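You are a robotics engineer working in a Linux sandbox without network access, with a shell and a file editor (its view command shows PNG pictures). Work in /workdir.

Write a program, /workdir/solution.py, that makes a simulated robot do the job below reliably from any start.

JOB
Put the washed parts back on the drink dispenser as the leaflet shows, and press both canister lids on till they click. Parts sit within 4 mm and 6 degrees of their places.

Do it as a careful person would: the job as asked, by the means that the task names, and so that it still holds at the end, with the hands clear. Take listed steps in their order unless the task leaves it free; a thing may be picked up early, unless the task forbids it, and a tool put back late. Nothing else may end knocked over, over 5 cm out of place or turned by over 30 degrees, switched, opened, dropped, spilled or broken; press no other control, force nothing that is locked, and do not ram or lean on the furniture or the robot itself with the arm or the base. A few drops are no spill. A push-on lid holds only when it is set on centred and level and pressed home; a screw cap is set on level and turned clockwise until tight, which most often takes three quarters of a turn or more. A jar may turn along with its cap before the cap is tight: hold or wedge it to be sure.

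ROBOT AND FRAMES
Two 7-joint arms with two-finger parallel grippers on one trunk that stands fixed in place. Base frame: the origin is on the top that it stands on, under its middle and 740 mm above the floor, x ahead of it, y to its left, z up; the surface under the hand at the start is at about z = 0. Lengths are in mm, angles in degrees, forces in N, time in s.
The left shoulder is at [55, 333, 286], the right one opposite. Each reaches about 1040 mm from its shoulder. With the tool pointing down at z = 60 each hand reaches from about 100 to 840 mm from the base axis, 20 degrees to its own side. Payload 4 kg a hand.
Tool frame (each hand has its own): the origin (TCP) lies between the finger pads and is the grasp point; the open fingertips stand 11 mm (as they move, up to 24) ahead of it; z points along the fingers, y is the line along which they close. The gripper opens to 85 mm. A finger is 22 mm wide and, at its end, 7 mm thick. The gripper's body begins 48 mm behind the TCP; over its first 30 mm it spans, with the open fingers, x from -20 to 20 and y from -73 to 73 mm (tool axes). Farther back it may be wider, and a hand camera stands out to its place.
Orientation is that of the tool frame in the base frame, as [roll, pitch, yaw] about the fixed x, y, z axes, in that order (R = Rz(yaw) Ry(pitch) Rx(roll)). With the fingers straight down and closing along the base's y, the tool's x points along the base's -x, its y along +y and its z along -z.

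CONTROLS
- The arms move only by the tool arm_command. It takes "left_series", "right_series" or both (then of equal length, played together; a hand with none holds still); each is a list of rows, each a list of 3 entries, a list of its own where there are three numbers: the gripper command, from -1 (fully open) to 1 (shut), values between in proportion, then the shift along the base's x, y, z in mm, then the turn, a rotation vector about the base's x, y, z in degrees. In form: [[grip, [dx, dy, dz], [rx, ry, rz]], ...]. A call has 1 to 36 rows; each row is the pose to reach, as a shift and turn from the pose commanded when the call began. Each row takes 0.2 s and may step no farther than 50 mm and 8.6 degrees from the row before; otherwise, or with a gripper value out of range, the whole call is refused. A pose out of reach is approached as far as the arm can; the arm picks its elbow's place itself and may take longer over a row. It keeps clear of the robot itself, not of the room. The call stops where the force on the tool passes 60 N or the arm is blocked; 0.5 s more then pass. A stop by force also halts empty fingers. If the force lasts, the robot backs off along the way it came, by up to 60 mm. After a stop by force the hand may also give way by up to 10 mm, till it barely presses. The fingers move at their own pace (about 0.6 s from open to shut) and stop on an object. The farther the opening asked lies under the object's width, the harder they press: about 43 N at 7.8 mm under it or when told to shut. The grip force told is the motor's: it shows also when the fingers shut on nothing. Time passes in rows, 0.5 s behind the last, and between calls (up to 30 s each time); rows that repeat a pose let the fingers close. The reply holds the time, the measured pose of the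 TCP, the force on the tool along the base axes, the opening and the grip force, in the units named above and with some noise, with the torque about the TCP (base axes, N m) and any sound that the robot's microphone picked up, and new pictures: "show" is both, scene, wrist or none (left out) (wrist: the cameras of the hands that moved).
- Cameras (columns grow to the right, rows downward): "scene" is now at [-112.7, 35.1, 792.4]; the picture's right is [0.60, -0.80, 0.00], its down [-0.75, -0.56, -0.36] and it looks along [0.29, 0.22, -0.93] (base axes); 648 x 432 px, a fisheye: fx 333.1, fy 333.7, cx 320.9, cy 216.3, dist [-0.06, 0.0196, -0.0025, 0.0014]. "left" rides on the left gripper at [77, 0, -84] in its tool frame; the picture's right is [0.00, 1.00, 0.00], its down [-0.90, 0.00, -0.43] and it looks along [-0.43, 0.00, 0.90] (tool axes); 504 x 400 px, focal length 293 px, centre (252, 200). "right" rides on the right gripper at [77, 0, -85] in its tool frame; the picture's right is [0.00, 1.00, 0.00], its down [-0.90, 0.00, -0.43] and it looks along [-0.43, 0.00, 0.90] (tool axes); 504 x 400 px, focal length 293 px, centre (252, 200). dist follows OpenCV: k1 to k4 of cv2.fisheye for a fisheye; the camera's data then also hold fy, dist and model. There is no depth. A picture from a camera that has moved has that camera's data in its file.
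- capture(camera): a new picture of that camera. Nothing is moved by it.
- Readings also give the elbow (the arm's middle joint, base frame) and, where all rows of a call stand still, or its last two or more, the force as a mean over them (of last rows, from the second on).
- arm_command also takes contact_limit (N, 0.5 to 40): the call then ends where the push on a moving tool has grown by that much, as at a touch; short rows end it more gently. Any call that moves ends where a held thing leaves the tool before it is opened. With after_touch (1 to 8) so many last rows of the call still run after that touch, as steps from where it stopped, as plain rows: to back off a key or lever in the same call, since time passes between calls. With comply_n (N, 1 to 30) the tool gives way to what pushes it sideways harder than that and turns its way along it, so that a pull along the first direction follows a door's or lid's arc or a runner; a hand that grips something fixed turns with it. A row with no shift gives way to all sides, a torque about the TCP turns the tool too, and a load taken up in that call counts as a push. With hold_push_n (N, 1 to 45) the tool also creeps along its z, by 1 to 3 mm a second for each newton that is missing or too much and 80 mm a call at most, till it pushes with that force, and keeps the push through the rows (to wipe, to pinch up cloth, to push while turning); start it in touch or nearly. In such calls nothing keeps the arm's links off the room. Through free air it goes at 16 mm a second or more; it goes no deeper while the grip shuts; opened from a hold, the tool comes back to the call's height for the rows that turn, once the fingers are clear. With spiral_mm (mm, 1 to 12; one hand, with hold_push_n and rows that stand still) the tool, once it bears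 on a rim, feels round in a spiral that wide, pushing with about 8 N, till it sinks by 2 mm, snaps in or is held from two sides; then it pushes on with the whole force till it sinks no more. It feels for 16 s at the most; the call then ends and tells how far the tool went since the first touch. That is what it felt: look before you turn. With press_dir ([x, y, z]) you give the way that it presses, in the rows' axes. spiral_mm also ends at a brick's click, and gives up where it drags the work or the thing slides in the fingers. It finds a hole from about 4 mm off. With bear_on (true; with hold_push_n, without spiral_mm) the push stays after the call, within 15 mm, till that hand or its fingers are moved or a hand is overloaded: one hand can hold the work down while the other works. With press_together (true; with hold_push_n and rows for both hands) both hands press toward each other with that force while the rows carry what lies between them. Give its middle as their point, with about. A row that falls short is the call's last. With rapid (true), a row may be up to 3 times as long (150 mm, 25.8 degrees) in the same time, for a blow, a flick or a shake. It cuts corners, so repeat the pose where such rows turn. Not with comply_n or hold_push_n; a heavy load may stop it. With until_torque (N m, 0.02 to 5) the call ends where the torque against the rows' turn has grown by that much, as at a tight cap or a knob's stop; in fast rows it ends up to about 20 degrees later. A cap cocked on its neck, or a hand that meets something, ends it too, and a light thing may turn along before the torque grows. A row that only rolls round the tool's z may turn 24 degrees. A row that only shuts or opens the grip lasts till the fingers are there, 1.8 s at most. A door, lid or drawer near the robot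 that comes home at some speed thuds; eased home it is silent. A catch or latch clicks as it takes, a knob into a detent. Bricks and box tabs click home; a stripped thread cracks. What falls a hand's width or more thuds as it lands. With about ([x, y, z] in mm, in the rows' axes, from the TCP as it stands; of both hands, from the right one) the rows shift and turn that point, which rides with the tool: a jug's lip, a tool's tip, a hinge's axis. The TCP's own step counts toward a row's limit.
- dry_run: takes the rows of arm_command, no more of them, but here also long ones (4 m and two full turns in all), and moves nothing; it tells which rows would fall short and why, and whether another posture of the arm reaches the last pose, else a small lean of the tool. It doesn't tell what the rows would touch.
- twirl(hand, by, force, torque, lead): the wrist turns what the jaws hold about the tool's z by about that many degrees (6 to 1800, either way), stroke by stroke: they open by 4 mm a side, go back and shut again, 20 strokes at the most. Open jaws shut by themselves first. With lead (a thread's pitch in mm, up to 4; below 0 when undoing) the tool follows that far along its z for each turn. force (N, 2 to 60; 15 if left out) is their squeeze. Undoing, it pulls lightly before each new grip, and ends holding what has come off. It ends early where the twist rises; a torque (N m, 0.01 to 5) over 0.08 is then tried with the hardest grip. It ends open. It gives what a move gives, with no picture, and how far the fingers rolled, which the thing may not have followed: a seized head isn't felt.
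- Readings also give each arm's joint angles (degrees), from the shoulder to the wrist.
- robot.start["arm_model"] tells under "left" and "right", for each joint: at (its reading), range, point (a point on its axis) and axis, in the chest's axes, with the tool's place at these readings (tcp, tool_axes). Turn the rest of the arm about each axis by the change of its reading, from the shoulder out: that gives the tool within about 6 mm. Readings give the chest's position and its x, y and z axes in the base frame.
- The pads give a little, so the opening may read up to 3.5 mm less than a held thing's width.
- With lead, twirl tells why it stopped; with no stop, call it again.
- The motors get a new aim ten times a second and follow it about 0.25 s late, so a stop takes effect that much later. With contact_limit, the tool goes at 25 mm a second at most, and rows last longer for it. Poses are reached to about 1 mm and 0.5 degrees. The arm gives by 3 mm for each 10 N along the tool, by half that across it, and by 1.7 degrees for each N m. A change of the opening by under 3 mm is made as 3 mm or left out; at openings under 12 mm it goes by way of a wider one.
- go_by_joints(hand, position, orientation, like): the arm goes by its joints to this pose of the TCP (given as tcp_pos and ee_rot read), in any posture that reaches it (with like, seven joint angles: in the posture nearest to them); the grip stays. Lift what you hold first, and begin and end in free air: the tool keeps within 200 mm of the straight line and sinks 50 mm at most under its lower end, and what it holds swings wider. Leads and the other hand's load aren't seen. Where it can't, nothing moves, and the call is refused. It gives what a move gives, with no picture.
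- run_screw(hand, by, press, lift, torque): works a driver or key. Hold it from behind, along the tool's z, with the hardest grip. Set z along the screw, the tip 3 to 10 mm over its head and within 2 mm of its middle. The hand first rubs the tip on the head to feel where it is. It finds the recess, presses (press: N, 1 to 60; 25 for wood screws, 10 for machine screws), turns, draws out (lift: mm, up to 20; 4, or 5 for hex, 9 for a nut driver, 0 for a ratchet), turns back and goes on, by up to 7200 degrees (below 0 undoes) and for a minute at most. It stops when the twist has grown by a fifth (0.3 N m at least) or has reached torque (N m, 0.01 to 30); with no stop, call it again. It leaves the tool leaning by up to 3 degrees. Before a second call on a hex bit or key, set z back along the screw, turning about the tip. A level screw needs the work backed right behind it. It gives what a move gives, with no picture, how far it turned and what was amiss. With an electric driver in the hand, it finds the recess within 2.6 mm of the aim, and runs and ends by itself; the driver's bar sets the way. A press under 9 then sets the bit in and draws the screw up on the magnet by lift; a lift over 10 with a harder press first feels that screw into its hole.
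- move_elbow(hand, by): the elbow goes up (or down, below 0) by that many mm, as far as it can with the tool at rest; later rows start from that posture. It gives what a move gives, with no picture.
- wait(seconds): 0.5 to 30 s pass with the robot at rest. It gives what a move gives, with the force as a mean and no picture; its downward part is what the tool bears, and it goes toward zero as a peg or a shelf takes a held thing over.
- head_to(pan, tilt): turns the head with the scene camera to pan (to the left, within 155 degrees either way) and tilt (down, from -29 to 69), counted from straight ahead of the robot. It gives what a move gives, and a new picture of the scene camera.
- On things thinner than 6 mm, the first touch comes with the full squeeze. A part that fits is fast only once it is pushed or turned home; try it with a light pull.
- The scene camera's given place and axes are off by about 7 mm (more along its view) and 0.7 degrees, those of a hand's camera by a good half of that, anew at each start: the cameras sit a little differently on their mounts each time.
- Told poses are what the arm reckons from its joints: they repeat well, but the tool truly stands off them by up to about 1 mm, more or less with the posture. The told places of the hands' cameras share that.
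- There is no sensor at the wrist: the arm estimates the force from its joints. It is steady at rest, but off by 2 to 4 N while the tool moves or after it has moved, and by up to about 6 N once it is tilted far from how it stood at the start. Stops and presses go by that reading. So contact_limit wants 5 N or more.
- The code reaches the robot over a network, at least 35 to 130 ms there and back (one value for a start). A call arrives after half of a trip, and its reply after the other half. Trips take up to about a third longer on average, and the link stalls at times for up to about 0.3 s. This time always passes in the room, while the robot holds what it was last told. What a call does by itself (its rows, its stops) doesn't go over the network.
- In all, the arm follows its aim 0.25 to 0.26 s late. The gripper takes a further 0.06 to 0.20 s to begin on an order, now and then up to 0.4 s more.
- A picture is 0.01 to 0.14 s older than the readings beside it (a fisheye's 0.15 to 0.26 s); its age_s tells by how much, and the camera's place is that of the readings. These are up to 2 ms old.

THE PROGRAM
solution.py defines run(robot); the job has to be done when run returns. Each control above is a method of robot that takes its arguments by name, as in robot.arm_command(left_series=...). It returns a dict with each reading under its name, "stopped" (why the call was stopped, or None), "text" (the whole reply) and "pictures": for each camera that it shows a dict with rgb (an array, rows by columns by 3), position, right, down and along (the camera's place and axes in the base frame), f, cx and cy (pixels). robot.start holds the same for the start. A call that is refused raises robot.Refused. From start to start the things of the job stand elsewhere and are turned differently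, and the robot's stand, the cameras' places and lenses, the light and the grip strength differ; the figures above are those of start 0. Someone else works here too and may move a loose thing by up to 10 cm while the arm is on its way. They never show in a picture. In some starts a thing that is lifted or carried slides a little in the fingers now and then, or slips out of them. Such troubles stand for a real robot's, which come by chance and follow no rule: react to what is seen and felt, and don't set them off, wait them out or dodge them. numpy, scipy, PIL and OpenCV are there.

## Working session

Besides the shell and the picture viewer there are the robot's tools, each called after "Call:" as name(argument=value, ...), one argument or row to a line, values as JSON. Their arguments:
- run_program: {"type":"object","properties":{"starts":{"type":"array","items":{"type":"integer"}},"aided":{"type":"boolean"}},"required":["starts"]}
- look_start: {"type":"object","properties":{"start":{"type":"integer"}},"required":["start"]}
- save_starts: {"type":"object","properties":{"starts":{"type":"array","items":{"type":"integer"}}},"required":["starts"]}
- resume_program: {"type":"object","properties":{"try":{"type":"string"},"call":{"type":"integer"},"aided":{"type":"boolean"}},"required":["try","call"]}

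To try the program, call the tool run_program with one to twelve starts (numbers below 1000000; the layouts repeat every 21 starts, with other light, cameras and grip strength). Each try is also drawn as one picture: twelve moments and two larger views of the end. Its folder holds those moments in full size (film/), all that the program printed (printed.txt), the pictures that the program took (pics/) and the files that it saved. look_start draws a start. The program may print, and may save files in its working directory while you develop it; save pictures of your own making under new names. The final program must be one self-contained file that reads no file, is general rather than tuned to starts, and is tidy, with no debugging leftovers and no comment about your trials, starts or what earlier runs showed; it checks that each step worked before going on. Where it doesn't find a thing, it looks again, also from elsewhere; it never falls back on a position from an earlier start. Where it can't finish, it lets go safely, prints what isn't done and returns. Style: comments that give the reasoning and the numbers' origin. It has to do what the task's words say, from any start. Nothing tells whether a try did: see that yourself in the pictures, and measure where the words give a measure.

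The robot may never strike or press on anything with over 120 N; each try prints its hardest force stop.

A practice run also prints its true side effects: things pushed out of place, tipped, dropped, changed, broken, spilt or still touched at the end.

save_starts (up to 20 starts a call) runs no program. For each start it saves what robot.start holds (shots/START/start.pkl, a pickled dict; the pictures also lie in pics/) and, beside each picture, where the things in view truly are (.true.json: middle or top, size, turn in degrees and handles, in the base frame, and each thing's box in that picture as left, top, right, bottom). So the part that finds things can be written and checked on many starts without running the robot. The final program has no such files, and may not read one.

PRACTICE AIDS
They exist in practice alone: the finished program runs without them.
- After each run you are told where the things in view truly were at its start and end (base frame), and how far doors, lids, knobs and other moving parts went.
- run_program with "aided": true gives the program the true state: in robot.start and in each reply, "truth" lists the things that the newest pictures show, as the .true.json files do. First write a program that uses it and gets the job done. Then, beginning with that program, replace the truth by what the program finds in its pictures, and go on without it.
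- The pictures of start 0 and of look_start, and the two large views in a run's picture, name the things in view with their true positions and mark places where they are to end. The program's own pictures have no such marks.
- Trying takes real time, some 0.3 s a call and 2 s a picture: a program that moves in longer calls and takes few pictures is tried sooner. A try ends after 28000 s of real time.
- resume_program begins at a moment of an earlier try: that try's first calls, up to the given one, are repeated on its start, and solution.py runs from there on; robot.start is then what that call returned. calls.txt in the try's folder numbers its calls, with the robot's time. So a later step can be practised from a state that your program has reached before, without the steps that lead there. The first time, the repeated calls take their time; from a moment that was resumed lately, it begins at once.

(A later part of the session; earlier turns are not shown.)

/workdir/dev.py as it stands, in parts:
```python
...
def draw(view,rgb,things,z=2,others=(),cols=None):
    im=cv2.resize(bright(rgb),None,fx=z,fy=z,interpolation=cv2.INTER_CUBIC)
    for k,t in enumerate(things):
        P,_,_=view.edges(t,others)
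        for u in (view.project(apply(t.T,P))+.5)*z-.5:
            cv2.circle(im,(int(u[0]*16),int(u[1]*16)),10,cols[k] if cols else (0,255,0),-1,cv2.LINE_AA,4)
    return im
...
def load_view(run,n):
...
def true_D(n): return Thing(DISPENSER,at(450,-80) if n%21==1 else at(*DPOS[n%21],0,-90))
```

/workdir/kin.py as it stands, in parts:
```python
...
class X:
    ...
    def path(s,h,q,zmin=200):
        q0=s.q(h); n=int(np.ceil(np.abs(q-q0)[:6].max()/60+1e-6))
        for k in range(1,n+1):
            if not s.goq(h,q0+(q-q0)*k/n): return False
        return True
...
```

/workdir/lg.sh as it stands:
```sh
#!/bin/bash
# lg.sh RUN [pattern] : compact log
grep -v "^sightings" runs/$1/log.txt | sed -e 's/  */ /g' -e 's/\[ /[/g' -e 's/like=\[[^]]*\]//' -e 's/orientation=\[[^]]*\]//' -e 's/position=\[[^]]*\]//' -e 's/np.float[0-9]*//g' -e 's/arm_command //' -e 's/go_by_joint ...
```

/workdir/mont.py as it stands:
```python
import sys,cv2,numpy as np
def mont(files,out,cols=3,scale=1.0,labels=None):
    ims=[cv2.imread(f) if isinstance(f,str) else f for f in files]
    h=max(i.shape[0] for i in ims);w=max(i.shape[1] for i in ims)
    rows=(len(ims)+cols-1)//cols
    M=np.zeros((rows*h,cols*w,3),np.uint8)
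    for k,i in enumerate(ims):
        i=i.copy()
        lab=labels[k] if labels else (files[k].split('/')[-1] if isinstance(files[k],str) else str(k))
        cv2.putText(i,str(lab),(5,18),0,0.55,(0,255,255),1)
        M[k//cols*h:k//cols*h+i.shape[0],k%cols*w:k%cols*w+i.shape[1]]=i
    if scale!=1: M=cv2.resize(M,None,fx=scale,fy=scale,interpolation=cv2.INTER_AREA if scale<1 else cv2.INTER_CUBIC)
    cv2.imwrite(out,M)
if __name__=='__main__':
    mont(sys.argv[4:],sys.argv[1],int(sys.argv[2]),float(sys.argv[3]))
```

```bash
cd /workdir; ./lg.sh 021_start19 | awk '/^PLAN/{n++} n>=1 && n<3' | grep -v -E "^ view|capture|below" | sed -e "s/('dispenser.*//" -e 's/ F \[[^]]*\]//' | cut -c1-190 | head -42
```

```text
PLAN 0.6s ('left', 'drip pan', 60, [-5.4, -49.7, 34.7], [0.41, 0.0, -0.91], [14.3, 34.7, 0. , 143.7, -28.3, 25.3, -1.8], [-65.8, 38.1, 0. , 118.2, -13.4, 46.6, -13.3])
 #9 64s J right    -> [446.4 18.3 340.3] q [42. 29. -0. 61. 0. 89. 72.] w 85.3 
 #10 67s J left    -> [417.8 313.2 213.7] q [-3. 20. 1. 101. -8. 70. -82.] w 85.3 
 #11 70s J left    -> [178.7 233.5 148.5] q [12. 12. -3. 137. -14. 54. -20.] w 85.3 
 #12 71s left 4 rows to 0.48 [0. 0. 0.] [0. 0. 0.] -> [178.8 233.5 148.4] q [12. 12. -3. 137. -14. 54. -20.] w 22.0 
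refresh 0.1s True drip pan [188.4 184.6 -0. ] [0.68, 0.68] ([0.4, 0.6, -0. , 0.7], 0)
 #14 76s left 9 rows to 0.48 [1.4 0.4 -89.7] [-0.1 -0.1 0.1] cl=8 -> [180.3 233.8 59. ] q [12. 29. -3. 142. -21. 31. -11.] w 22.0 
 #16 78s left 2 rows to 0.48 [-0.4 -0.3 -24.3] [-0.1 -0.1 0.1] cl=8 -> [179. 234. 34.4] q [10. 35. -5. 144. -23. 24. -8.] w 21.6 
 #18 81s left 4 rows to 1.00 [0. 0. 0.] [0. 0. 0.] -> [178.9 234. 34.5] q [10. 35. -5. 144. -23. 24. -8.] w 2.9 
 #19 83s left 10 rows to 1.00 [1.3 -0.4 114.2] [0.2 0.2 -0.1] -> [181. 233.3 148.9] q [14. 12. -0. 136. -14. 54. -19.] w 2.9 
 #20 86s J left    -> [311.8 426.9 240.1] q [-13. -0. 9. 120. -0. 60. -19.] w 2.9 
 #21 88s J left    -> [273.1 498. 231.6] q [-36. 8. 8. 114. -5. 69. -19.] w 2.9 
 #22 90s J left    -> [219.8 555.6 227.2] q [-64. 18. 2. 107. -10. 78. -20.] w 2.9 
>> trials [(0, (0.43)), (1, (0.42)), (1, (0.38)), (1, (0.38)), (2, (0.38)), (2, (0.35)), (2, (0.46))]
measure 0.7s sup 0.43 in hand [-4.9 -49.6 35. ] [0. -0. -156.1] err ([-0.5, 0.8, 0.3, 0.4], 0) 
 #24 94s left 6 rows to 1.00 [0.3 -0.3 -60.2] [0.3 0.1 -0.1] cl=8 -> [219.9 555.2 166.1] q [-64. 23. 2. 113. -11. 67. -18.] w 2.9 
>> trials [(0, (0.36)), (1, (0.37)), (1, (0.35)), (1, (0.34)), (2, (0.38)), (2, (0.32)), (2, (0.37))]
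measure 1.1s sup 0.36 in hand [-4.8 -49.5 34.4] [0.1 -0. -156.1] err ([-0.6, 0.8, 0.7, 0.3], 0) 
 #26 96s left 2 rows to 1.00 [-0.9 1.3 0.3] [-0.3 -0. -0.1] cl=8 -> [219.6 556.9 166.5] q [-64. 23. 2. 112. -11. 68. -17.] w 2.9 
>> trials [(0, (0.42)), (1, (0.42)), (1, (0.39)), (1, (0.38)), (2, (0.41)), (2, (0.37)), (2, (0.47))]
measure 0.7s sup 0.42 in hand [-4.9 -49.6 34.3] [0.1 -0. -156.1] err ([-0.9, -0. , 1.1, 0.3], 1) 
 #28 98s left 2 rows to 1.00 [-0.9 0.6 -0.2] [0.4 -0.2 -0.1] cl=8 -> [218.3 557.6 166.4] q [-64. 23. 2. 112. -11. 67. -17.] w 2.9 
>> trials [(0, (0.41)), (1, (0.44)), (1, (0.39)), (1, (0.39)), (2, (0.4)), (2, (0.42)), (2, (0.37))]
measure 0.7s sup 0.41 in hand [-5. -49.6 34.3] [0.1 -0. -156.1] err ([0. , -0.1, 0.3, 0.4], 0) 
 #30 104s left 8 rows to 1.00 [0.6 0.3 -108.1] [0.1 0.2 -0.2] cl=8 -> [219.4 557.6 76.1] q [-64. 34. 2. 117. -14. 52. -13.] w 2.9 stopped in row 8 (left hand): the force on the tool changed 
 #31 109s left 13 rows to 1.00 [0.6 -1.8 150.6] [-0. -0. 0.2] -> [219.6 555.7 227.2] q [-62. 17. 4. 107. -11. 78. -19.] w 2.9 
 #32 110s J left    -> [218.9 558.1 226.2] q [-67. 18. -1. 107. -10. 78. -20.] w 2.9 
>> trials [(0, (-0.01)), (1, (0.03)), (1, (0.03)), (1, (-0.01)), (2, (0.37)), (2, (0.31)), (2, (0.34))]
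measure 0.7s sup 0.37 in hand [-19.9 -49.2 26.9] [0. -0. -131.6] err ([-0.9, -2.8, 31.6, 0.2], 23) 
 #34 112s left 1 rows to 1.00 [-0. -0.2 0.1] [0.1 0.1 -0.1] -> [219. 557.9 226.3] q [-67. 18. -1. 107. -10. 78. -20.] w 2.9 
>> the drip pan could not be set down
 #35 115s left 3 rows to 1.00 [-0.7 0.7 36. ] [0. 0. 0.1] cl=15 -> [217.9 558. 262.9] q [-67. 15. -1. 103. -10. 84. -21.] w 2.9 
 #36 117s J left    -> [100.2 718.2 239.5] q [-85. 15. -0. 102. 0. 63. -21.] w 2.9 
 #37 120s J left    -> [48.5 653.6 141. ] q [-125. 37. 3. 114. -41. 70. -23.] w 2.9 
>> trials [(0, (0.33)), (1, (0.2)), (1, (0.25)), (1, (0.22)), (2, (0.49)), (2, (0.35)), (2, (0.37))]
measure 1.1s sup 0.49 in hand [-16.1 -49.6 37.8] [0. -0. -126.1] err ([0.9, -0.8, -9.1, -0. ], 2)
 #39 122s left 1 rows to 1.00 [0.1 -0. -0.1] [-0.1 0. 0.1] -> [48.7 653.5 140.9] q [-125. 37. 3. 114. -41. 70. -23.] w 2.9 
 #40 124s left 2 rows to 1.00 [-0.1 -0.3 23.8] [-0.1 -0. -0.1] cl=15 -> [48.5 653.1 164.6] q [-125. 34. 3. 114. -40. 73. -25.] w 2.9 
 #41 125s J left    -> [52.4 652.7 153.9] q [-127. 39. 2. 113. -42. 75. -21.] w 2.9 
>> trials [(0, (0.52)), (1, (0.23)), (1, (0.2)), (1, (0.21)), (2, (0.51)), (2, (0.57)), (2, (0.57))]
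measure 0.6s sup 0.52 in hand [-16. -49.4 37.7] [0. -0. -126.1] err ([3.2, -0.8, -0.8, 0.3], 7)
 #43 131s left 9 rows to 1.00 [0.2 0.6 -96.2] [0. 0.1 -0.2] cl=8 -> [52.8 653.5 57.5] q [-128. 52. 1. 113. -45. 65. -12.] w 2.9 
```

```bash
cd /workdir; ./lg.sh 021_start15 | grep -B5 -A8 "fell short" | grep -v -E "^ view|capture|below" | sed -e "s/('dispenser.*//" -e 's/ F \[[^]]*\]//' | cut -c1-190; echo;  ./lg.sh 021_start1 | grep -B7 -A6 "no way" | grep -v -E "^ view|capture|below" | sed -e "s/('dispenser.*//" -e 's/ F \[[^]]*\]//' | cut -c1-220; for s in 4 15; do ./lg.sh 021_start$s | grep -B2 "slipped" | cut -c1-200; done
```

```text
 #155 356s left 4 rows to 1.00 [0. 0. 0.] [0. 0. 0.] -> [286.1 985.5 31.7] q [-76. 78. -1. 18. -8. 90. 136.] w 54.0 
 #156 357s left 10 rows to 1.00 [-1.5 11.3 112.7] [-2.7 0.3 0. ] -> [285.1 986.1 37.5] q [-75. 85. 0. 2. -10. 101. 134.] w 54.0 
>> lifting the steam hood fell short
 #157 364s left 10 rows to 1.00 [-20.8 -16.3 116. ] [-0.1 -0. 0. ] cl=15 -> [264.8 969.3 155.1] q [-77. 72. -0. 11. -9. 105. 135.] w 54.0 
 #158 367s J left    -> [217.1 951.1 146.9] q [-79. 61. 0. 37. -7. 90. 140.] w 54.0 
>> trials [(0, (0.43)), (1, (0.43)), (1, (0.43)), (1, (0.42)), (2, (0.43)), (2, (0.42)), (2, (0.43))]
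measure 1.2s sup 0.43 in hand [1.7 0.3 32. ] [-0. 0. 170.1] err ([0.3, 0.9, 0.9, -4.9], 2)
 #160 373s left 10 rows to 1.00 [0. -0.4 -94.9] [-0.2 0.2 0.1] cl=8 -> [217.7 949.8 50.6] q [-79. 66. 0. 44. -6. 78. 140.] w 54.0 

 #84 250s left 2 rows to 0.34 [0.4 0.3 -23.3] [-0.1 -0.1 -0.2] cl=8 -> [723.4 -54. 34.5] q [31. 73. -2. 31. 7. 65. 156.] w 28.0 
 #86 252s left 4 rows to 1.00 [0. 0. 0.] [0. 0. 0.] -> [723.3 -53.9 34.4] q [31. 72. -2. 32. 7. 64. 157.] w 12.0 
 #87 255s left 10 rows to 1.00 [-0.3 0.1 113.9] [0.4 0. -0.4] -> [723. -53.7 148.2] q [31. 69. -3. 19. 7. 81. 159.] w 12.0 
 REFUSED go_by_joints {'hand': 'left', 'position': [446.4, -18. , 440. ], 'orientation': [180. , 0. , -78.7], 'like': [41.9, 32.3, 0. , 37.6, 0. , 110.1, 36.8]} it found no way there; nothing moved
 #88 264s left 32 rows to 1.00 [-276.6 35.7 291.8] [-9.9 9.9 112. ] -> [446.3 -18. 441.1] q [46. 32. 11. 37. -7. 111. 40.] w 12.0 
 #89 266s J left    -> [450.8 -142.5 218.1] q [54. 56. -0. 33. 7. 100. 37.] w 12.0 
>> trials [(0, (0.53)), (1, (0.3)), (1, (0.19)), (1, (0.19)), (2, (0.5)), (2, (0.49)), (2, (0.5))]
measure 0.9s sup 0.53 in hand [0.2 -2.1 32.6] [-90.1 0.1 -167.9] err ([-0.5, 0.5, 2.5, 0.1], 0) 
--
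 #359 768s right 4 rows to 1.00 [0. 0. 0.] [0. 0. 0.] -> [802.6 -213.1 31.5] q [19. 73. 2. 34. 22. 67. -80.] w 58.0 
 #360 770s right 10 rows to 1.00 [-0.3 -0.6 113.9] [-0.1 -0.1 -0.2] -> [802.4 -213.7 145.1] q [18. 68. 2. 24. 21. 81. -74.] w 58.0 
 #361 773s J right    -> [579.1 -330.1 440.5] q [-0. 32. -0. 38. 0. 110. -74.] w 58.0 
 #362 774s J right    -> [580.2 -330. 439.9] q [-0. 32. -0. 37. 0. 110. -74.] w 58.0 
>> the right arm finds no way
 #363 776s J right    -> [633.3 -330. 328.6] q [0. 31. 0. 61. -0. 80. -49.] w 58.0 
 #364 778s J right    -> [637.1 -330.4 224.3] q [-0. 29. -0. 85. -0. 50. -24.] w 58.0 
 #365 780s J right    -> [596.8 -331.1 145.6] q [-2. 28. -2. 109. 1. 19. -1.] w 58.0 
>> trials [(0, (0.89)), (1, (0.87)), (1, (0.86)), (1, (0.86)), (2, (0.86)), (2, (0.77)), (2, (0.74))]
 #56 151s left 4 rows to 1.00 [0. 0. 0.] [0. 0. 0.] -> [298.2 337.9 34.7] q [-24. 31. -9. 142. -30. 13. -41.] w 11.9 F [1.5 1.4 0.7] 
 #57 152s left 10 rows to 1.00 [0.3 -0.4 113.6] [-0.3 0.2 0.3] -> [298.7 337.3 103.2] q [-17. 16. -0. 138. -22. 32. -50.] w 0.0 F [0.1 0.2 -1. ] stopped in row 7 (left hand): the held thing left the t
>> the cup grid slipped out
--
 #359 720s J left    -> [389.4 113.6 203.6] q [33. 18. 0. 105. -0. 57. -97.] w 58.0 F [-0.3 -0.6 -0.2] 
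 #360 722s J left    -> [459.1 327.3 262.3] q [-0. 15. -0. 98. -0. 67. -111.] w 0.0 F [0. 0.2 0.7] stopped (left hand): the held thing left the tool; the commanded pose is now the measured one heard: 
>> the canister lid slipped out
 #140 322s left 4 rows to 1.00 [0. 0. 0.] [0. 0. 0.] -> [284.9 983.4 31.2] q [-72. 60. 3. 61. -11. 49. -145.] w 53.2 F [1. -0.4 1. ] 
 #141 325s left 10 rows to 1.00 [-0.5 -0.6 114.1] [0.1 -0.2 -0. ] -> [283.6 982.3 106.7] q [-73. 54. 3. 59. -10. 57. -146.] w 0.0 F [1.5 0.4 0.2] stopped in row 7 (left hand): the held thing left the 
>> the steam hood slipped out
```

```bash
cd /workdir; ./lg.sh 021_start19 | awk '/^PLAN/{n++} n>=1' | grep -E "^measure|^ view|sits|could|peck" | sed -e 's/in hand.*err/err/' | cut -c1-120 | head -16;  ./lg.sh 021_start19 | grep -A3 FOUND;  ./lg.sh 021_start1 | grep -B14 "no way" | grep -E "view|PLAN" | cut -c1-200; ./lg.sh 021_start1 | grep -B24 "no way" | grep -E "PLAN" | cut -c1-200
```

```text
 view 7 left [273.6 258.9 189.5]
 view 8 left [275.1 259.2 100.1]
 view 9 left [273.6 259.6 75.9]
 view 10 left [220.2 653.8 268.1]
measure 0.7s sup 0.43 err ([-0.5, 0.8, 0.3, 0.4], 0) ('dispenser', [-0.3, 0.9, -0. , 0.3])
 view 11 left [220.6 653. 208.1]
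measure 1.1s sup 0.36 err ([-0.6, 0.8, 0.7, 0.3], 0) ('dispenser', [-1.5, 2. , -0. , 0.2])
 view 12 left [220.4 655.2 207.3]
measure 0.7s sup 0.42 err ([-0.9, -0. , 1.1, 0.3], 1) ('dispenser', [-1.7, 2.8, -0. , 0.1])
 view 13 left [218.7 655.7 207.7]
measure 0.7s sup 0.41 err ([0. , -0.1, 0.3, 0.4], 0) ('dispenser', [-1.5, 3.2, -0. , 0.2])
 view 14 left [219.6 656.2 267.5]
measure 0.7s sup 0.37 err ([-0.9, -2.8, 31.6, 0.2], 23) ('dispenser', [-1.3, 3.2, -0. , 0.1])
>> the drip pan could not be set down
 view 15 left [-57.9 654.7 138.1]
measure 1.1s sup 0.49 err ([0.9, -0.8, -9.1, -0. ], 2)
FOUND 
 dispenser [319.7 550.9 -0. ] -89.7 
 mixing funnel [528. 696. -0.] 0.0 
 canister lid [469.2 271.8 -0. ] 78.5 
 view 31 left [632.1 -40.6 215.8]
 view 32 left [631.7 -42.3 124.8]
 view 33 left [632.5 -42.5 101.7]
 view 125 right [820.4 -242.7 263.3]
 view 126 right [821.4 -243.3 173. ]
 view 127 right [821.5 -242.8 148.8]
PLAN 0.8s ('left', 'cup grid', 21, [-0. , -2.8, 34.3], [0.0, 0.21, -0.98], [31.6, 72.2, 0. , 32.1, 4.8, 64.6, 157.2], [53.3, 61. , 0. , 52.5, 7.3, 76.3, 34.3])
PLAN 0.5s ('right', 'canister lid', 33, [0. , 3.5, 31.4], [-0.0, -0.41, -0.91], [18. , 73. , 0. , 34.6, 24.9, 66.6, -80.7], [44.8, 45.6, 0. , 47.7, 17.3, 103.5, -133.2])
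```

```bash
cd /workdir; cat > /tmp/t21.py <<'E'
__import__('sys').path.insert(0,'/workdir')
from dev import *
v=load_view('021_start19',13); D=true_D(19)
a=draw(v,v.rgb,[D,v.held],2,[D,v.held],[(0,255,0),(255,0,255)])
cv2.imwrite('v/a.png',a)
E
python3 /tmp/t21.py
```

```text
(no output)
```

View /workdir/v/a.png

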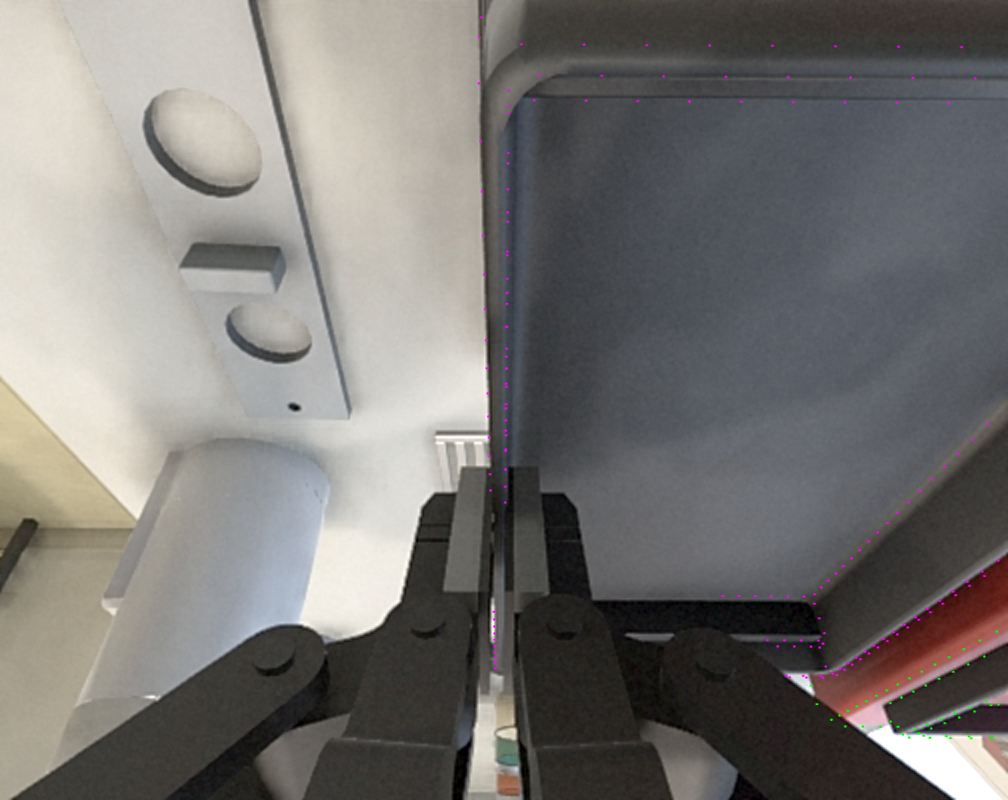

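```bash
cd /workdir; wc -l src/*; cat src/a_geom.py src/b_parts.py
```

```text
  194 src/a_geom.py
  174 src/b_parts.py
   77 src/c_arm.py
  228 src/d_vision.py
  243 src/e_plan.py
  137 src/f_body.py
  271 src/g_find.py
  249 src/h_job.py
   74 src/z_dev.py
 1647 total
"""Puts the washed parts back on the drink dispenser, in the order of its leaflet.

Every part has a small solid model. The models are found in the pictures by their edges, they keep
the arms clear of the room, and they are measured again in the hand just before a part is set down.
Lengths are in mm, angles in degrees, forces in N; poses are 4 x 4 matrices.
"""
import itertools
import re
from collections import namedtuple

import cv2
import numpy as np
from numpy.linalg import inv, norm
from scipy.sparse.csgraph import dijkstra
from scipy.spatial.transform import Rotation


class Trouble(Exception):
    """A step did not work out; the caller may look again and retry."""


# ---------------------------------------------------------------------------------- geometry

def rot(axis, degrees):
    """Rotation matrices about x, y or z (axis 0, 1, 2), for one angle or an array of them."""
    angle = np.radians(degrees)
    i, j = (axis + 1) % 3, (axis + 2) % 3
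    R = np.zeros(np.shape(angle) + (3, 3))
    R[..., axis, axis] = 1
    R[..., i, i] = R[..., j, j] = np.cos(angle)
    R[..., j, i] = np.sin(angle)
    R[..., i, j] = -np.sin(angle)
    return R


def pose(R, p=(0, 0, 0)):
    R, p = np.asarray(R, float), np.asarray(p, float)
    T = np.zeros(np.broadcast_shapes(R.shape[:-2], p.shape[:-1]) + (4, 4))
    T[..., :3, :3], T[..., :3, 3], T[..., 3, 3] = R, p, 1
    return T


def at(x=0, y=0, z=0, yaw=0):
    return pose(rot(2, yaw), np.stack(np.broadcast_arrays(x, y, z), -1))


def shifted(T, by):
    return pose(T[..., :3, :3], T[..., :3, 3] + by)


def apply(T, points):
    return points @ np.swapaxes(T[..., :3, :3], -1, -2) + T[..., None, :3, 3]


def nudge(six):
    """The pose for a shift and a rotation vector."""
    six = np.asarray(six, float)
    return pose(Rotation.from_rotvec(six[..., 3:], degrees=True).as_matrix(), six[..., :3])


def difference(A, B):
    """Shift and rotation vector that lead from pose A to pose B, in the axes they are given in."""
    turn = Rotation.from_matrix(B[:3, :3] @ A[:3, :3].T).as_rotvec(degrees=True)
    return np.r_[B[:3, 3] - A[:3, 3], turn]


def near(A, B, shift, turn):
    off = difference(A, B)
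    return norm(off[:3]) < shift and norm(off[3:]) < turn


def yaw_of(T):
    return np.degrees(np.arctan2(T[1, 0], T[0, 0]))


def outline_distance(outline, xy):
    """Signed distance to a circle (x, y, radius) or a rectangle (x, y, width, depth)."""
    dx, dy = xy[..., 0] - outline[0], xy[..., 1] - outline[1]
    if len(outline) == 3:
        return np.hypot(dx, dy) - outline[2]
    return corner_distance(np.abs(dx) - outline[2] / 2, np.abs(dy) - outline[3] / 2)


def corner_distance(a, b):
    """Signed distance to the overlap of two regions at right angles, from the distances to each."""
    return np.hypot(np.maximum(a, 0), np.maximum(b, 0)) + np.minimum(np.maximum(a, b), 0)


Prism = namedtuple("Prism", "bottom top outline holes rounding", defaults=((), 0))


class Shape:
    """A solid made of upright prisms; these may have holes, and their outer edges may be rounded."""

    def __init__(self, *prisms, step=4.0):
        self.prisms = [Prism(z0, z1, np.array(outline, float), [np.array(hole, float) for hole in holes], rounding)
                       for z0, z1, outline, holes, rounding in itertools.starmap(Prism, prisms)]
        self.step = step
        runs = [run for z0, z1, outline, holes, rounding in self.prisms for curve in (outline, *holes)
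                for run in self._edge_runs(curve, z0, z1, rounding * (curve is outline))]
        points, tangents, rounding = (np.concatenate(part) for part in zip(*runs))
        # A true edge has solid in one or three of the four quadrants round it; seams have two or four.
        u = np.where(np.abs(tangents[:, 2:]) > 0.5, [1.0, 0, 0], [0, 0, 1.0])
        quadrants = np.array([(a * u, b * np.cross(tangents, u)) for a in (-1, 1) for b in (-1, 1)])
        solid = self.distance(points + 0.2 * quadrants.sum(1)) < 0
        true = solid.sum(0) % 2 == 1
        self.points, self.tangents = points[true], tangents[true]
        self.rounding = (rounding * (solid.sum(0) == 1))[true, None]
        self.faces = -quadrants[solid.argmax(0), :, np.arange(len(points))][true]  # outward normals
        low, high = self.points.min(0), self.points.max(0)
        self.middle, self.half = (low + high) / 2, (high - low) / 2
        # A thinned set of the edge points stands for the part in collision checks.
        self.hull = self.points[np.unique(np.round(self.points / 16), axis=0, return_index=True)[1]]

    def _spread(self, length, trim=0, least=1):
        """Even shares of a length, with its ends left out."""
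        count = max(least, round(length / self.step))
        return (trim + (np.arange(count) + 0.5) / count * (length - 2 * trim)) / length

    def _edge_runs(self, curve, z0, z1, rounding):
        if len(curve) == 3:
            turn = rot(2, 360 * self._spread(2 * np.pi * curve[2], least=10))
            return [(turn[..., 0] * curve[2] + [*curve[:2], z], turn[..., 1], np.full(len(turn), rounding))
                    for z in (z0, z1)]
        corners = curve[:2] + np.array([[-1, -1], [1, -1], [1, 1], [-1, 1]]) * curve[2:] / 2
        runs = []
        for a, b in zip(corners, np.roll(corners, 1, 0)):
            for start, end in (((*a, z0), (*b, z0)), ((*a, z1), (*b, z1)), ((*a, z0), (*a, z1))):
                way = np.subtract(end, start)
                along = self._spread(norm(way), min(rounding, norm(way) / 2))[:, None]
                runs.append((start + along * way, np.ones_like(along) * way / norm(way), np.full(len(along), rounding)))
        return runs

    def distance(self, points):
        nearest = np.inf
        for z0, z1, outline, holes, _ in self.prisms:
            flat = outline_distance(outline, points)
            for hole in holes:
                flat = np.maximum(flat, -outline_distance(hole, points))
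            rise = np.abs(points[..., 2] - (z0 + z1) / 2) - (z1 - z0) / 2
            nearest = np.minimum(nearest, corner_distance(flat, rise))
        return nearest

    def hides(self, points, eye, grow=-0.12):
        """Whether the solid, grown by a margin, lies between each point and the eye."""
        ray = eye - points
        ray[np.abs(ray) < 1e-9] = 1e-9
        hidden = np.zeros(len(points), bool)
        for z0, z1, outline, holes, _ in self.prisms:
            a, b = (z0 - grow - points[:, 2]) / ray[:, 2], (z1 + grow - points[:, 2]) / ray[:, 2]
            enter, leave = np.maximum(np.minimum(a, b), 0), np.minimum(np.maximum(a, b), 1)
            p, d = points[:, :2] - outline[:2], ray[:, :2]
            if len(outline) == 3:
                square = (d * d).sum(1)
                mid = -(p * d).sum(1) / square
                half = np.sqrt(np.maximum(mid ** 2 - ((p * p).sum(1) - (outline[2] + grow) ** 2) / square, 0))
                enter, leave = np.maximum(enter, mid - half), np.minimum(leave, mid + half)
            else:
                a, b = (-outline[2:] / 2 - grow - p) / d, (outline[2:] / 2 + grow - p) / d
                enter = np.maximum(enter, np.minimum(a, b).max(1))
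                leave = np.minimum(leave, np.maximum(a, b).min(1))
            hit = np.flatnonzero(leave > enter)
            for hole in holes:
                ends = points[hit] + np.stack([enter[hit], leave[hit]])[..., None] * ray[hit]
                hit = hit[outline_distance(hole, ends).max(0) > -grow]
            hidden[hit] = True
        return hidden

    def edges(self, eye):
        """Points and tangents of the edges, and of the outlines of round sides, that show from the eye.

        A rounded edge shows where the line of sight grazes it. Seen from the front it is only a soft
        change of shade, so its tangents are made short, which makes them count for less.
        """
        facing = (self.faces * (eye - self.points)[:, None]).sum(2)
        soft = (facing > 0).all(1, keepdims=True)
        normal = (np.where(soft, 1, np.abs(facing[:, ::-1]) + 1e-9)[..., None] * self.faces).sum(1)
        inward = self.rounding * (normal / norm(normal, axis=1, keepdims=True) - self.faces.sum(1))
        points, tangents = [self.points], [self.tangents / (1 + soft * self.rounding)]
        for z0, z1, outline, _, rounding in self.prisms:
            if len(outline) == 3:
                dx, dy = eye[:2] - outline[:2]
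                z = z0 + self._spread(z1 - z0, rounding) * (z1 - z0)
                for side in (-1, 1):
                    angle = np.arctan2(dy, dx) + side * np.arccos(outline[2] / max(outline[2], np.hypot(dx, dy)))
                    xy = outline[:2] + outline[2] * np.array([np.cos(angle), np.sin(angle)])
                    points.append(np.c_[np.tile(xy, (len(z), 1)), z])
                    tangents.append(np.tile([0, 0, 1.0], (len(z), 1)))
        points, tangents = np.concatenate(points), np.concatenate(tangents)
        shown = ~self.hides(points, eye)
        points[:len(inward)] += inward
        return points[shown], tangents[shown]


# ---------------------------------------------------------------------------------- the gripper and the parts

OPEN = 85.0
HALF_TURN, ANY_TURN = (0, 180), range(0, 360, 15)  # the turns that leave a part looking the same
DOWN = np.diag([-1.0, 1, -1])  # the tool with its fingers straight down, closing along y


def fingertip(width):
    """How far the fingertips stand ahead of the TCP: they ride on 57.5 mm links, 11 ahead when open."""
    return np.sqrt(57.5 ** 2 - (width / 2 - 5.7) ** 2) - 33


def hand_balls(width):
    """Balls (x, y, z, radius) that fill the hand, in the tool frame, at an opening."""
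    tip, half = fingertip(width), width / 2
    crank = np.radians(46 * (1 - width / OPEN))  # the linkage's outer crank swings 46 degrees in all
    knuckle = np.array([30.6 + 32 * np.cos(crank - 0.19), -83.5 + 32 * np.sin(crank - 0.19)])
    elbow = np.array([half + 22, tip - 51])
    finger = [(x, half + 3.5, tip - 3.5, 3.5) for x in (-8, 0, 8)]
    finger += [(x, half + r, tip - back, r) for back, r, xs in
               ((12, 6.5, (-5, 5)), (22, 9, (-3, 3)), (34, 12.5, (0,)), (47, 11, (-9, 9))) for x in xs]
    finger += [(x, *(elbow + share * (knuckle - elbow)), 11) for share in (0, 0.6, 1) for x in (-9, 9)]
    finger += [(0, 24, -70, 23)]
    half_body = [(x, 11, z, 8) for x in (-44, 72, 95) for z in (-90, -112)]  # cable block, camera
    half_body += [(59, 31, -152, 22)]  # sensor housing
    axis = [(0, 0, z, 42) for z in (-105, -140, -175, -210, -245, -280)] + [(55, 0, -152, 22), (50, 0, -110, 14)]
    one_side = np.array(finger + half_body, float)
    return np.concatenate([one_side, one_side * [1, -1, 1, 1], axis])


def reaching(width):
    """Openings on the way to a grasp: shut on the part, and with 8 mm to spare on each side."""
    return [width, max(width + 16, 22)]


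def parting(width):
    """Openings at a seat: shut on the part, and just free of it (the jaws take no opening under 12)."""
    return [width, max(width + 6, 14)]


Grasp = namedtuple("Grasp", "tool width cost")


def grasps(spots, yaws, low, width, cost=0, tilts=(0, -12, 12, -24, 24, -36, 36, -48, 48)):
    """Grasps in a part's frame, with the fingertips no lower than `low`.

    The hand may lean about its closing line; the pads (22 wide) then move over so that their lower
    corner still covers the spot. Upright grasps near the middle cost least.
    """
    found = []
    for (x, y), yaw, tilt in itertools.product(spots, yaws, tilts):
        R = rot(2, yaw) @ DOWN @ rot(1, tilt)
        tip = np.array([x + 11 * R[0, 2], y + 11 * R[1, 2], low + 11 * abs(R[2, 0])])
        along = abs(rot(2, yaw)[:2, 0] @ (x, y))
        found.append(Grasp(pose(R, tip - R[:, 2] * fingertip(width)), width, cost + abs(tilt) / 2 + along / 3))
    return found


class Kind:
    """What is known of a sort of thing: its solid, its colour, how it may be turned, and how it is taken."""

    def __init__(self, name, shape, colour=None, least=0.4, turns=(0,), takes=(), stages=(), sides=()):
        self.name, self.shape, self.colour, self.least, self.stages = name, shape, colour, least, stages
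        self.turns = at(yaw=np.array(turns))
        # Yaws to try in a search: close enough that no edge is more than 3 mm from one of them.
        step = np.degrees(6 / norm(shape.half[:2]))
        self.yaws = [0] if turns is ANY_TURN else np.arange(0, 360 / len(turns), max(step, 3))
        # The ways in which it may come to rest after a fall: upright, or on one of some sides.
        self.rests = [pose(R, (0, 0, -(shape.points @ R[2]).min())) for R in (np.eye(3), *sides)]
        self.takes = [grasp for grasp in takes if self.clears(grasp)]

    def nearest_turn(self, goal, T):
        """Of the poses in which the part looks as it does at `goal`, the one nearest to pose T."""
        return min(goal @ self.turns, key=lambda turned: norm(difference(T, turned)[3:]))

    def clears(self, grasp):
        balls = hand_balls(reaching(grasp.width)[1])
        return (self.shape.distance(apply(grasp.tool, balls[:, :3])) - balls[:, 3]).min() > 1


def mirrored(*prisms):
    """The prisms, and their mirror images in x."""
    return [Prism(z0, z1, (side * outline[0], *outline[1:]), [(side * x, *rest) for x, *rest in holes], rounding)
            for z0, z1, outline, holes, rounding in itertools.starmap(Prism, prisms) for side in (-1, 1)]


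# Colours, as the range of lightness, redness and blueness (logarithms, against the counter's).
PALE = np.array([(-0.8, -0.14, -0.17), (0.7, 0.16, 0.22)])
DARK = np.array([(-2.0, -0.15, -0.15), (-0.45, 0.13, 0.25)])
BLUE = np.array([(-1.5, -1.2, 0.1), (0.3, -0.22, 0.8)])
BROWN = np.array([(-2.8, 0.12, -0.4), (-0.5, 0.7, 0)])
YELLOW = np.array([(-1.5, 0.1, -1.8), (0.2, 0.55, -0.42)])

# Sizes were measured on the parts' visible edges. Each frame has its origin under the middle of the
# part, and the axes that the part has on the dispenser: x to the right, y to the back. `stages` are the
# heights over its seat at which a part is about to enter something narrow, and is measured again.
DISPENSER = Kind("dispenser", Shape(
    (0, 12, (0, -1, 216, 216), (), 2.5), (12, 18, (0, -105, 174, 4), (), 0.8), (12, 165, (0, 55, 216, 104), (), 4),
    *mirrored((165, 173, (45, 55.5, 67, 93), [(45, 55.5, 61, 87)], 0.6), (12, 125, (98, -30.5, 20, 67), (), 1.5),
              (125, 139, (98, -32.5, 2.3))), step=6))
PAN = Kind("drip pan", Shape(
    (0, 2, (0, 0, 172, 102), (), 2.5), (2, 24, (0, 0, 172, 102), [(0, 0, 167, 97)], 1),
    *mirrored((2, 15.5, (80.75, 0, 5.5, 97))), step=5), DARK, 0.42, HALF_TURN,
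    grasps([(x, -49.7) for x in (0, -20, 20, -40, 40, -58, 58)], HALF_TURN, 8, 2.5)
    + grasps([(82, 0)], (90, -90), 6, 8, 30), (120, 12))
GRID = Kind("cup grid", Shape(
    (0, 2.5, (0, 0, 162, 92), [(11.2 * k, 0, 5, 80.4) for k in np.arange(-6.5, 7)]),
    (2.5, 21, (0, 0, 12, 36), (), 2), step=7), PALE, 0.45, HALF_TURN,
    grasps([(0, y) for y in (0, -3.5, 3.5, -7, 7, -10, 10)], (90,), 8, 12), (14,))
BRIDGE = Kind("bowl bridge", Shape(
    (0, 8, (0, 0, 216, 56), [(x, 0, r) for x, r in ((-45, 19.4), (45, 19.4), (-98, 3.5), (98, 3.5))], 0.8),
    (8, 26, (0, 0, 12, 36), (), 2)), PALE, 0.34, HALF_TURN,
    grasps([(0, y) for y in (0, -7, 7)], (90,), 11, 12), (20,))
FUNNEL = Kind("mixing funnel", Shape(
    (0, 20, (0, 0, 17), [(0, 0, 12.9)], 1), (20, 26.6, (0, 0, 27), [(0, 0, 12.9)], 3),
    (26.6, 46, (0, 0, 27), [(0, 0, 24)]), step=3), PALE, 0.3, ANY_TURN,
    grasps([(0, 0)], (0,), 29, 54) + grasps([(0, 0)], (0,), 36, 54, 3), (25,), [rot(0, 90)])
HOOD = Kind("steam hood", Shape(
    (0, 8, (0, 0, 23), [(0, 0, 12.7)]), (8, 18, (0, 0, 27), [(0, 0, 13)]), (19.6, 20, (0, 0, 25.2), [(0, 0, 13)]),
    step=3), BLUE, 0.4, ANY_TURN,
    grasps([(0, 0)], (0,), 9, 54), (13,))
ROTOR = Kind("powder rotor", Shape(
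    (0, 4.5, (0, 0, 21)), (4.5, 73, (0, 0, 6)), (18.2, 39.2, (0, 0, 40, 3), (), 0.6),
    (18.2, 39.2, (0, 0, 3, 40), (), 0.6), step=3), PALE, 0.27, range(0, 360, 90),
    grasps([(0, 0)], (0,), 52, 12) + grasps([(0, 0)], (-15, 15), 52, 12, 4), (90, 17),
    [rot(0, 100.5) @ rot(2, 45)])
CANISTER = Shape(
    (0, 5, (0, 0, 58, 84), (), 0.6), (5, 90, (0, 0, 58, 84), [(0, 0, 52, 78)], 0.6),
    (15, 30, (0, -69, 20, 54), (), 2), (5, 17, (0, 0, 2)))
CANISTER_TAKES = (grasps([(0, y) for y in (-3, -20, 15)], (90, -90), 66, 58)
                  + grasps([(0, -40.5), (0, 40.5)], HALF_TURN, 68, 3, 25))
COCOA, MALT = (Kind(name, CANISTER, colour, 0.35, (0,), CANISTER_TAKES, (13,), [rot(1, 90), rot(1, -90), rot(0, -90)])
               for name, colour in (("cocoa canister", BROWN), ("malt canister", YELLOW)))
LID = Kind("canister lid", Shape(
    (0, 7, (0, 0, 50, 76)), (7, 19, (0, 0, 58, 84), (), 2.5), step=3), DARK, 0.48, HALF_TURN,
    grasps([(0, y) for y in (0, -15, 15)], (90,), 9, 58), (12,))
# An A3 sheet that leans back on an easel; the solid's own z is the sheet's normal.
LEAFLET = Kind("leaflet", Shape((-3, 0, (0, 0, 420, 297)), step=10))
EASEL = pose(rot(0, 63), (0, -28.5, 132.5))

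# The leaflet's steps: each part with its seat in the dispenser's frame.
STEPS = [(PAN, at(0, -50, 12)), (GRID, at(0, -50, 27.5)), (BRIDGE, at(0, -32.5, 125)),
         (FUNNEL, at(-45, -32.5, 113)), (FUNNEL, at(45, -32.5, 113)),
         (HOOD, at(-45, -32.5, 151)), (HOOD, at(45, -32.5, 151)),
         (COCOA, at(-45, 55.5, 165)), (MALT, at(45, 55.5, 165)),
         (ROTOR, at(-45, 55.5, 170)), (ROTOR, at(45, 55.5, 170)),
         (LID, at(-45, 55.5, 248)), (LID, at(45, 55.5, 248))]
RESTS_ON = {GRID: [PAN], FUNNEL: [BRIDGE], HOOD: [FUNNEL], ROTOR: [COCOA, MALT], LID: [COCOA, MALT]}


class Thing:
    """One object: its kind and its pose (in the base frame, or in the tool frame while a hand holds it)."""

    def __init__(self, kind, T, seat=None):
        self.kind, self.shape, self.T = kind, kind.shape, T
        self.seat = seat  # its pose in the dispenser's frame, once it has been put there

    @property
    def loose(self):
        """Whether it stands upright on the counter."""
        return self.T[2, 3] < 1 and self.T[2, 2] > 0.9999

    def overlaps(self, other):
        return any(a.shape.distance(apply(inv(a.T) @ b.T, b.shape.hull)).min() < 2
                   for a, b in ((self, other), (other, self)))


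def pads(width, tool):
    """The two finger pads as a thing."""
    tip = fingertip(width)
    boxes = [(tip - 37.5, tip - 2, (0, side * (width + 7) / 2, 22, 7)) for side in (-1, 1)]
    return Thing(Kind("pads", Shape(*boxes, step=2)), tool)
```

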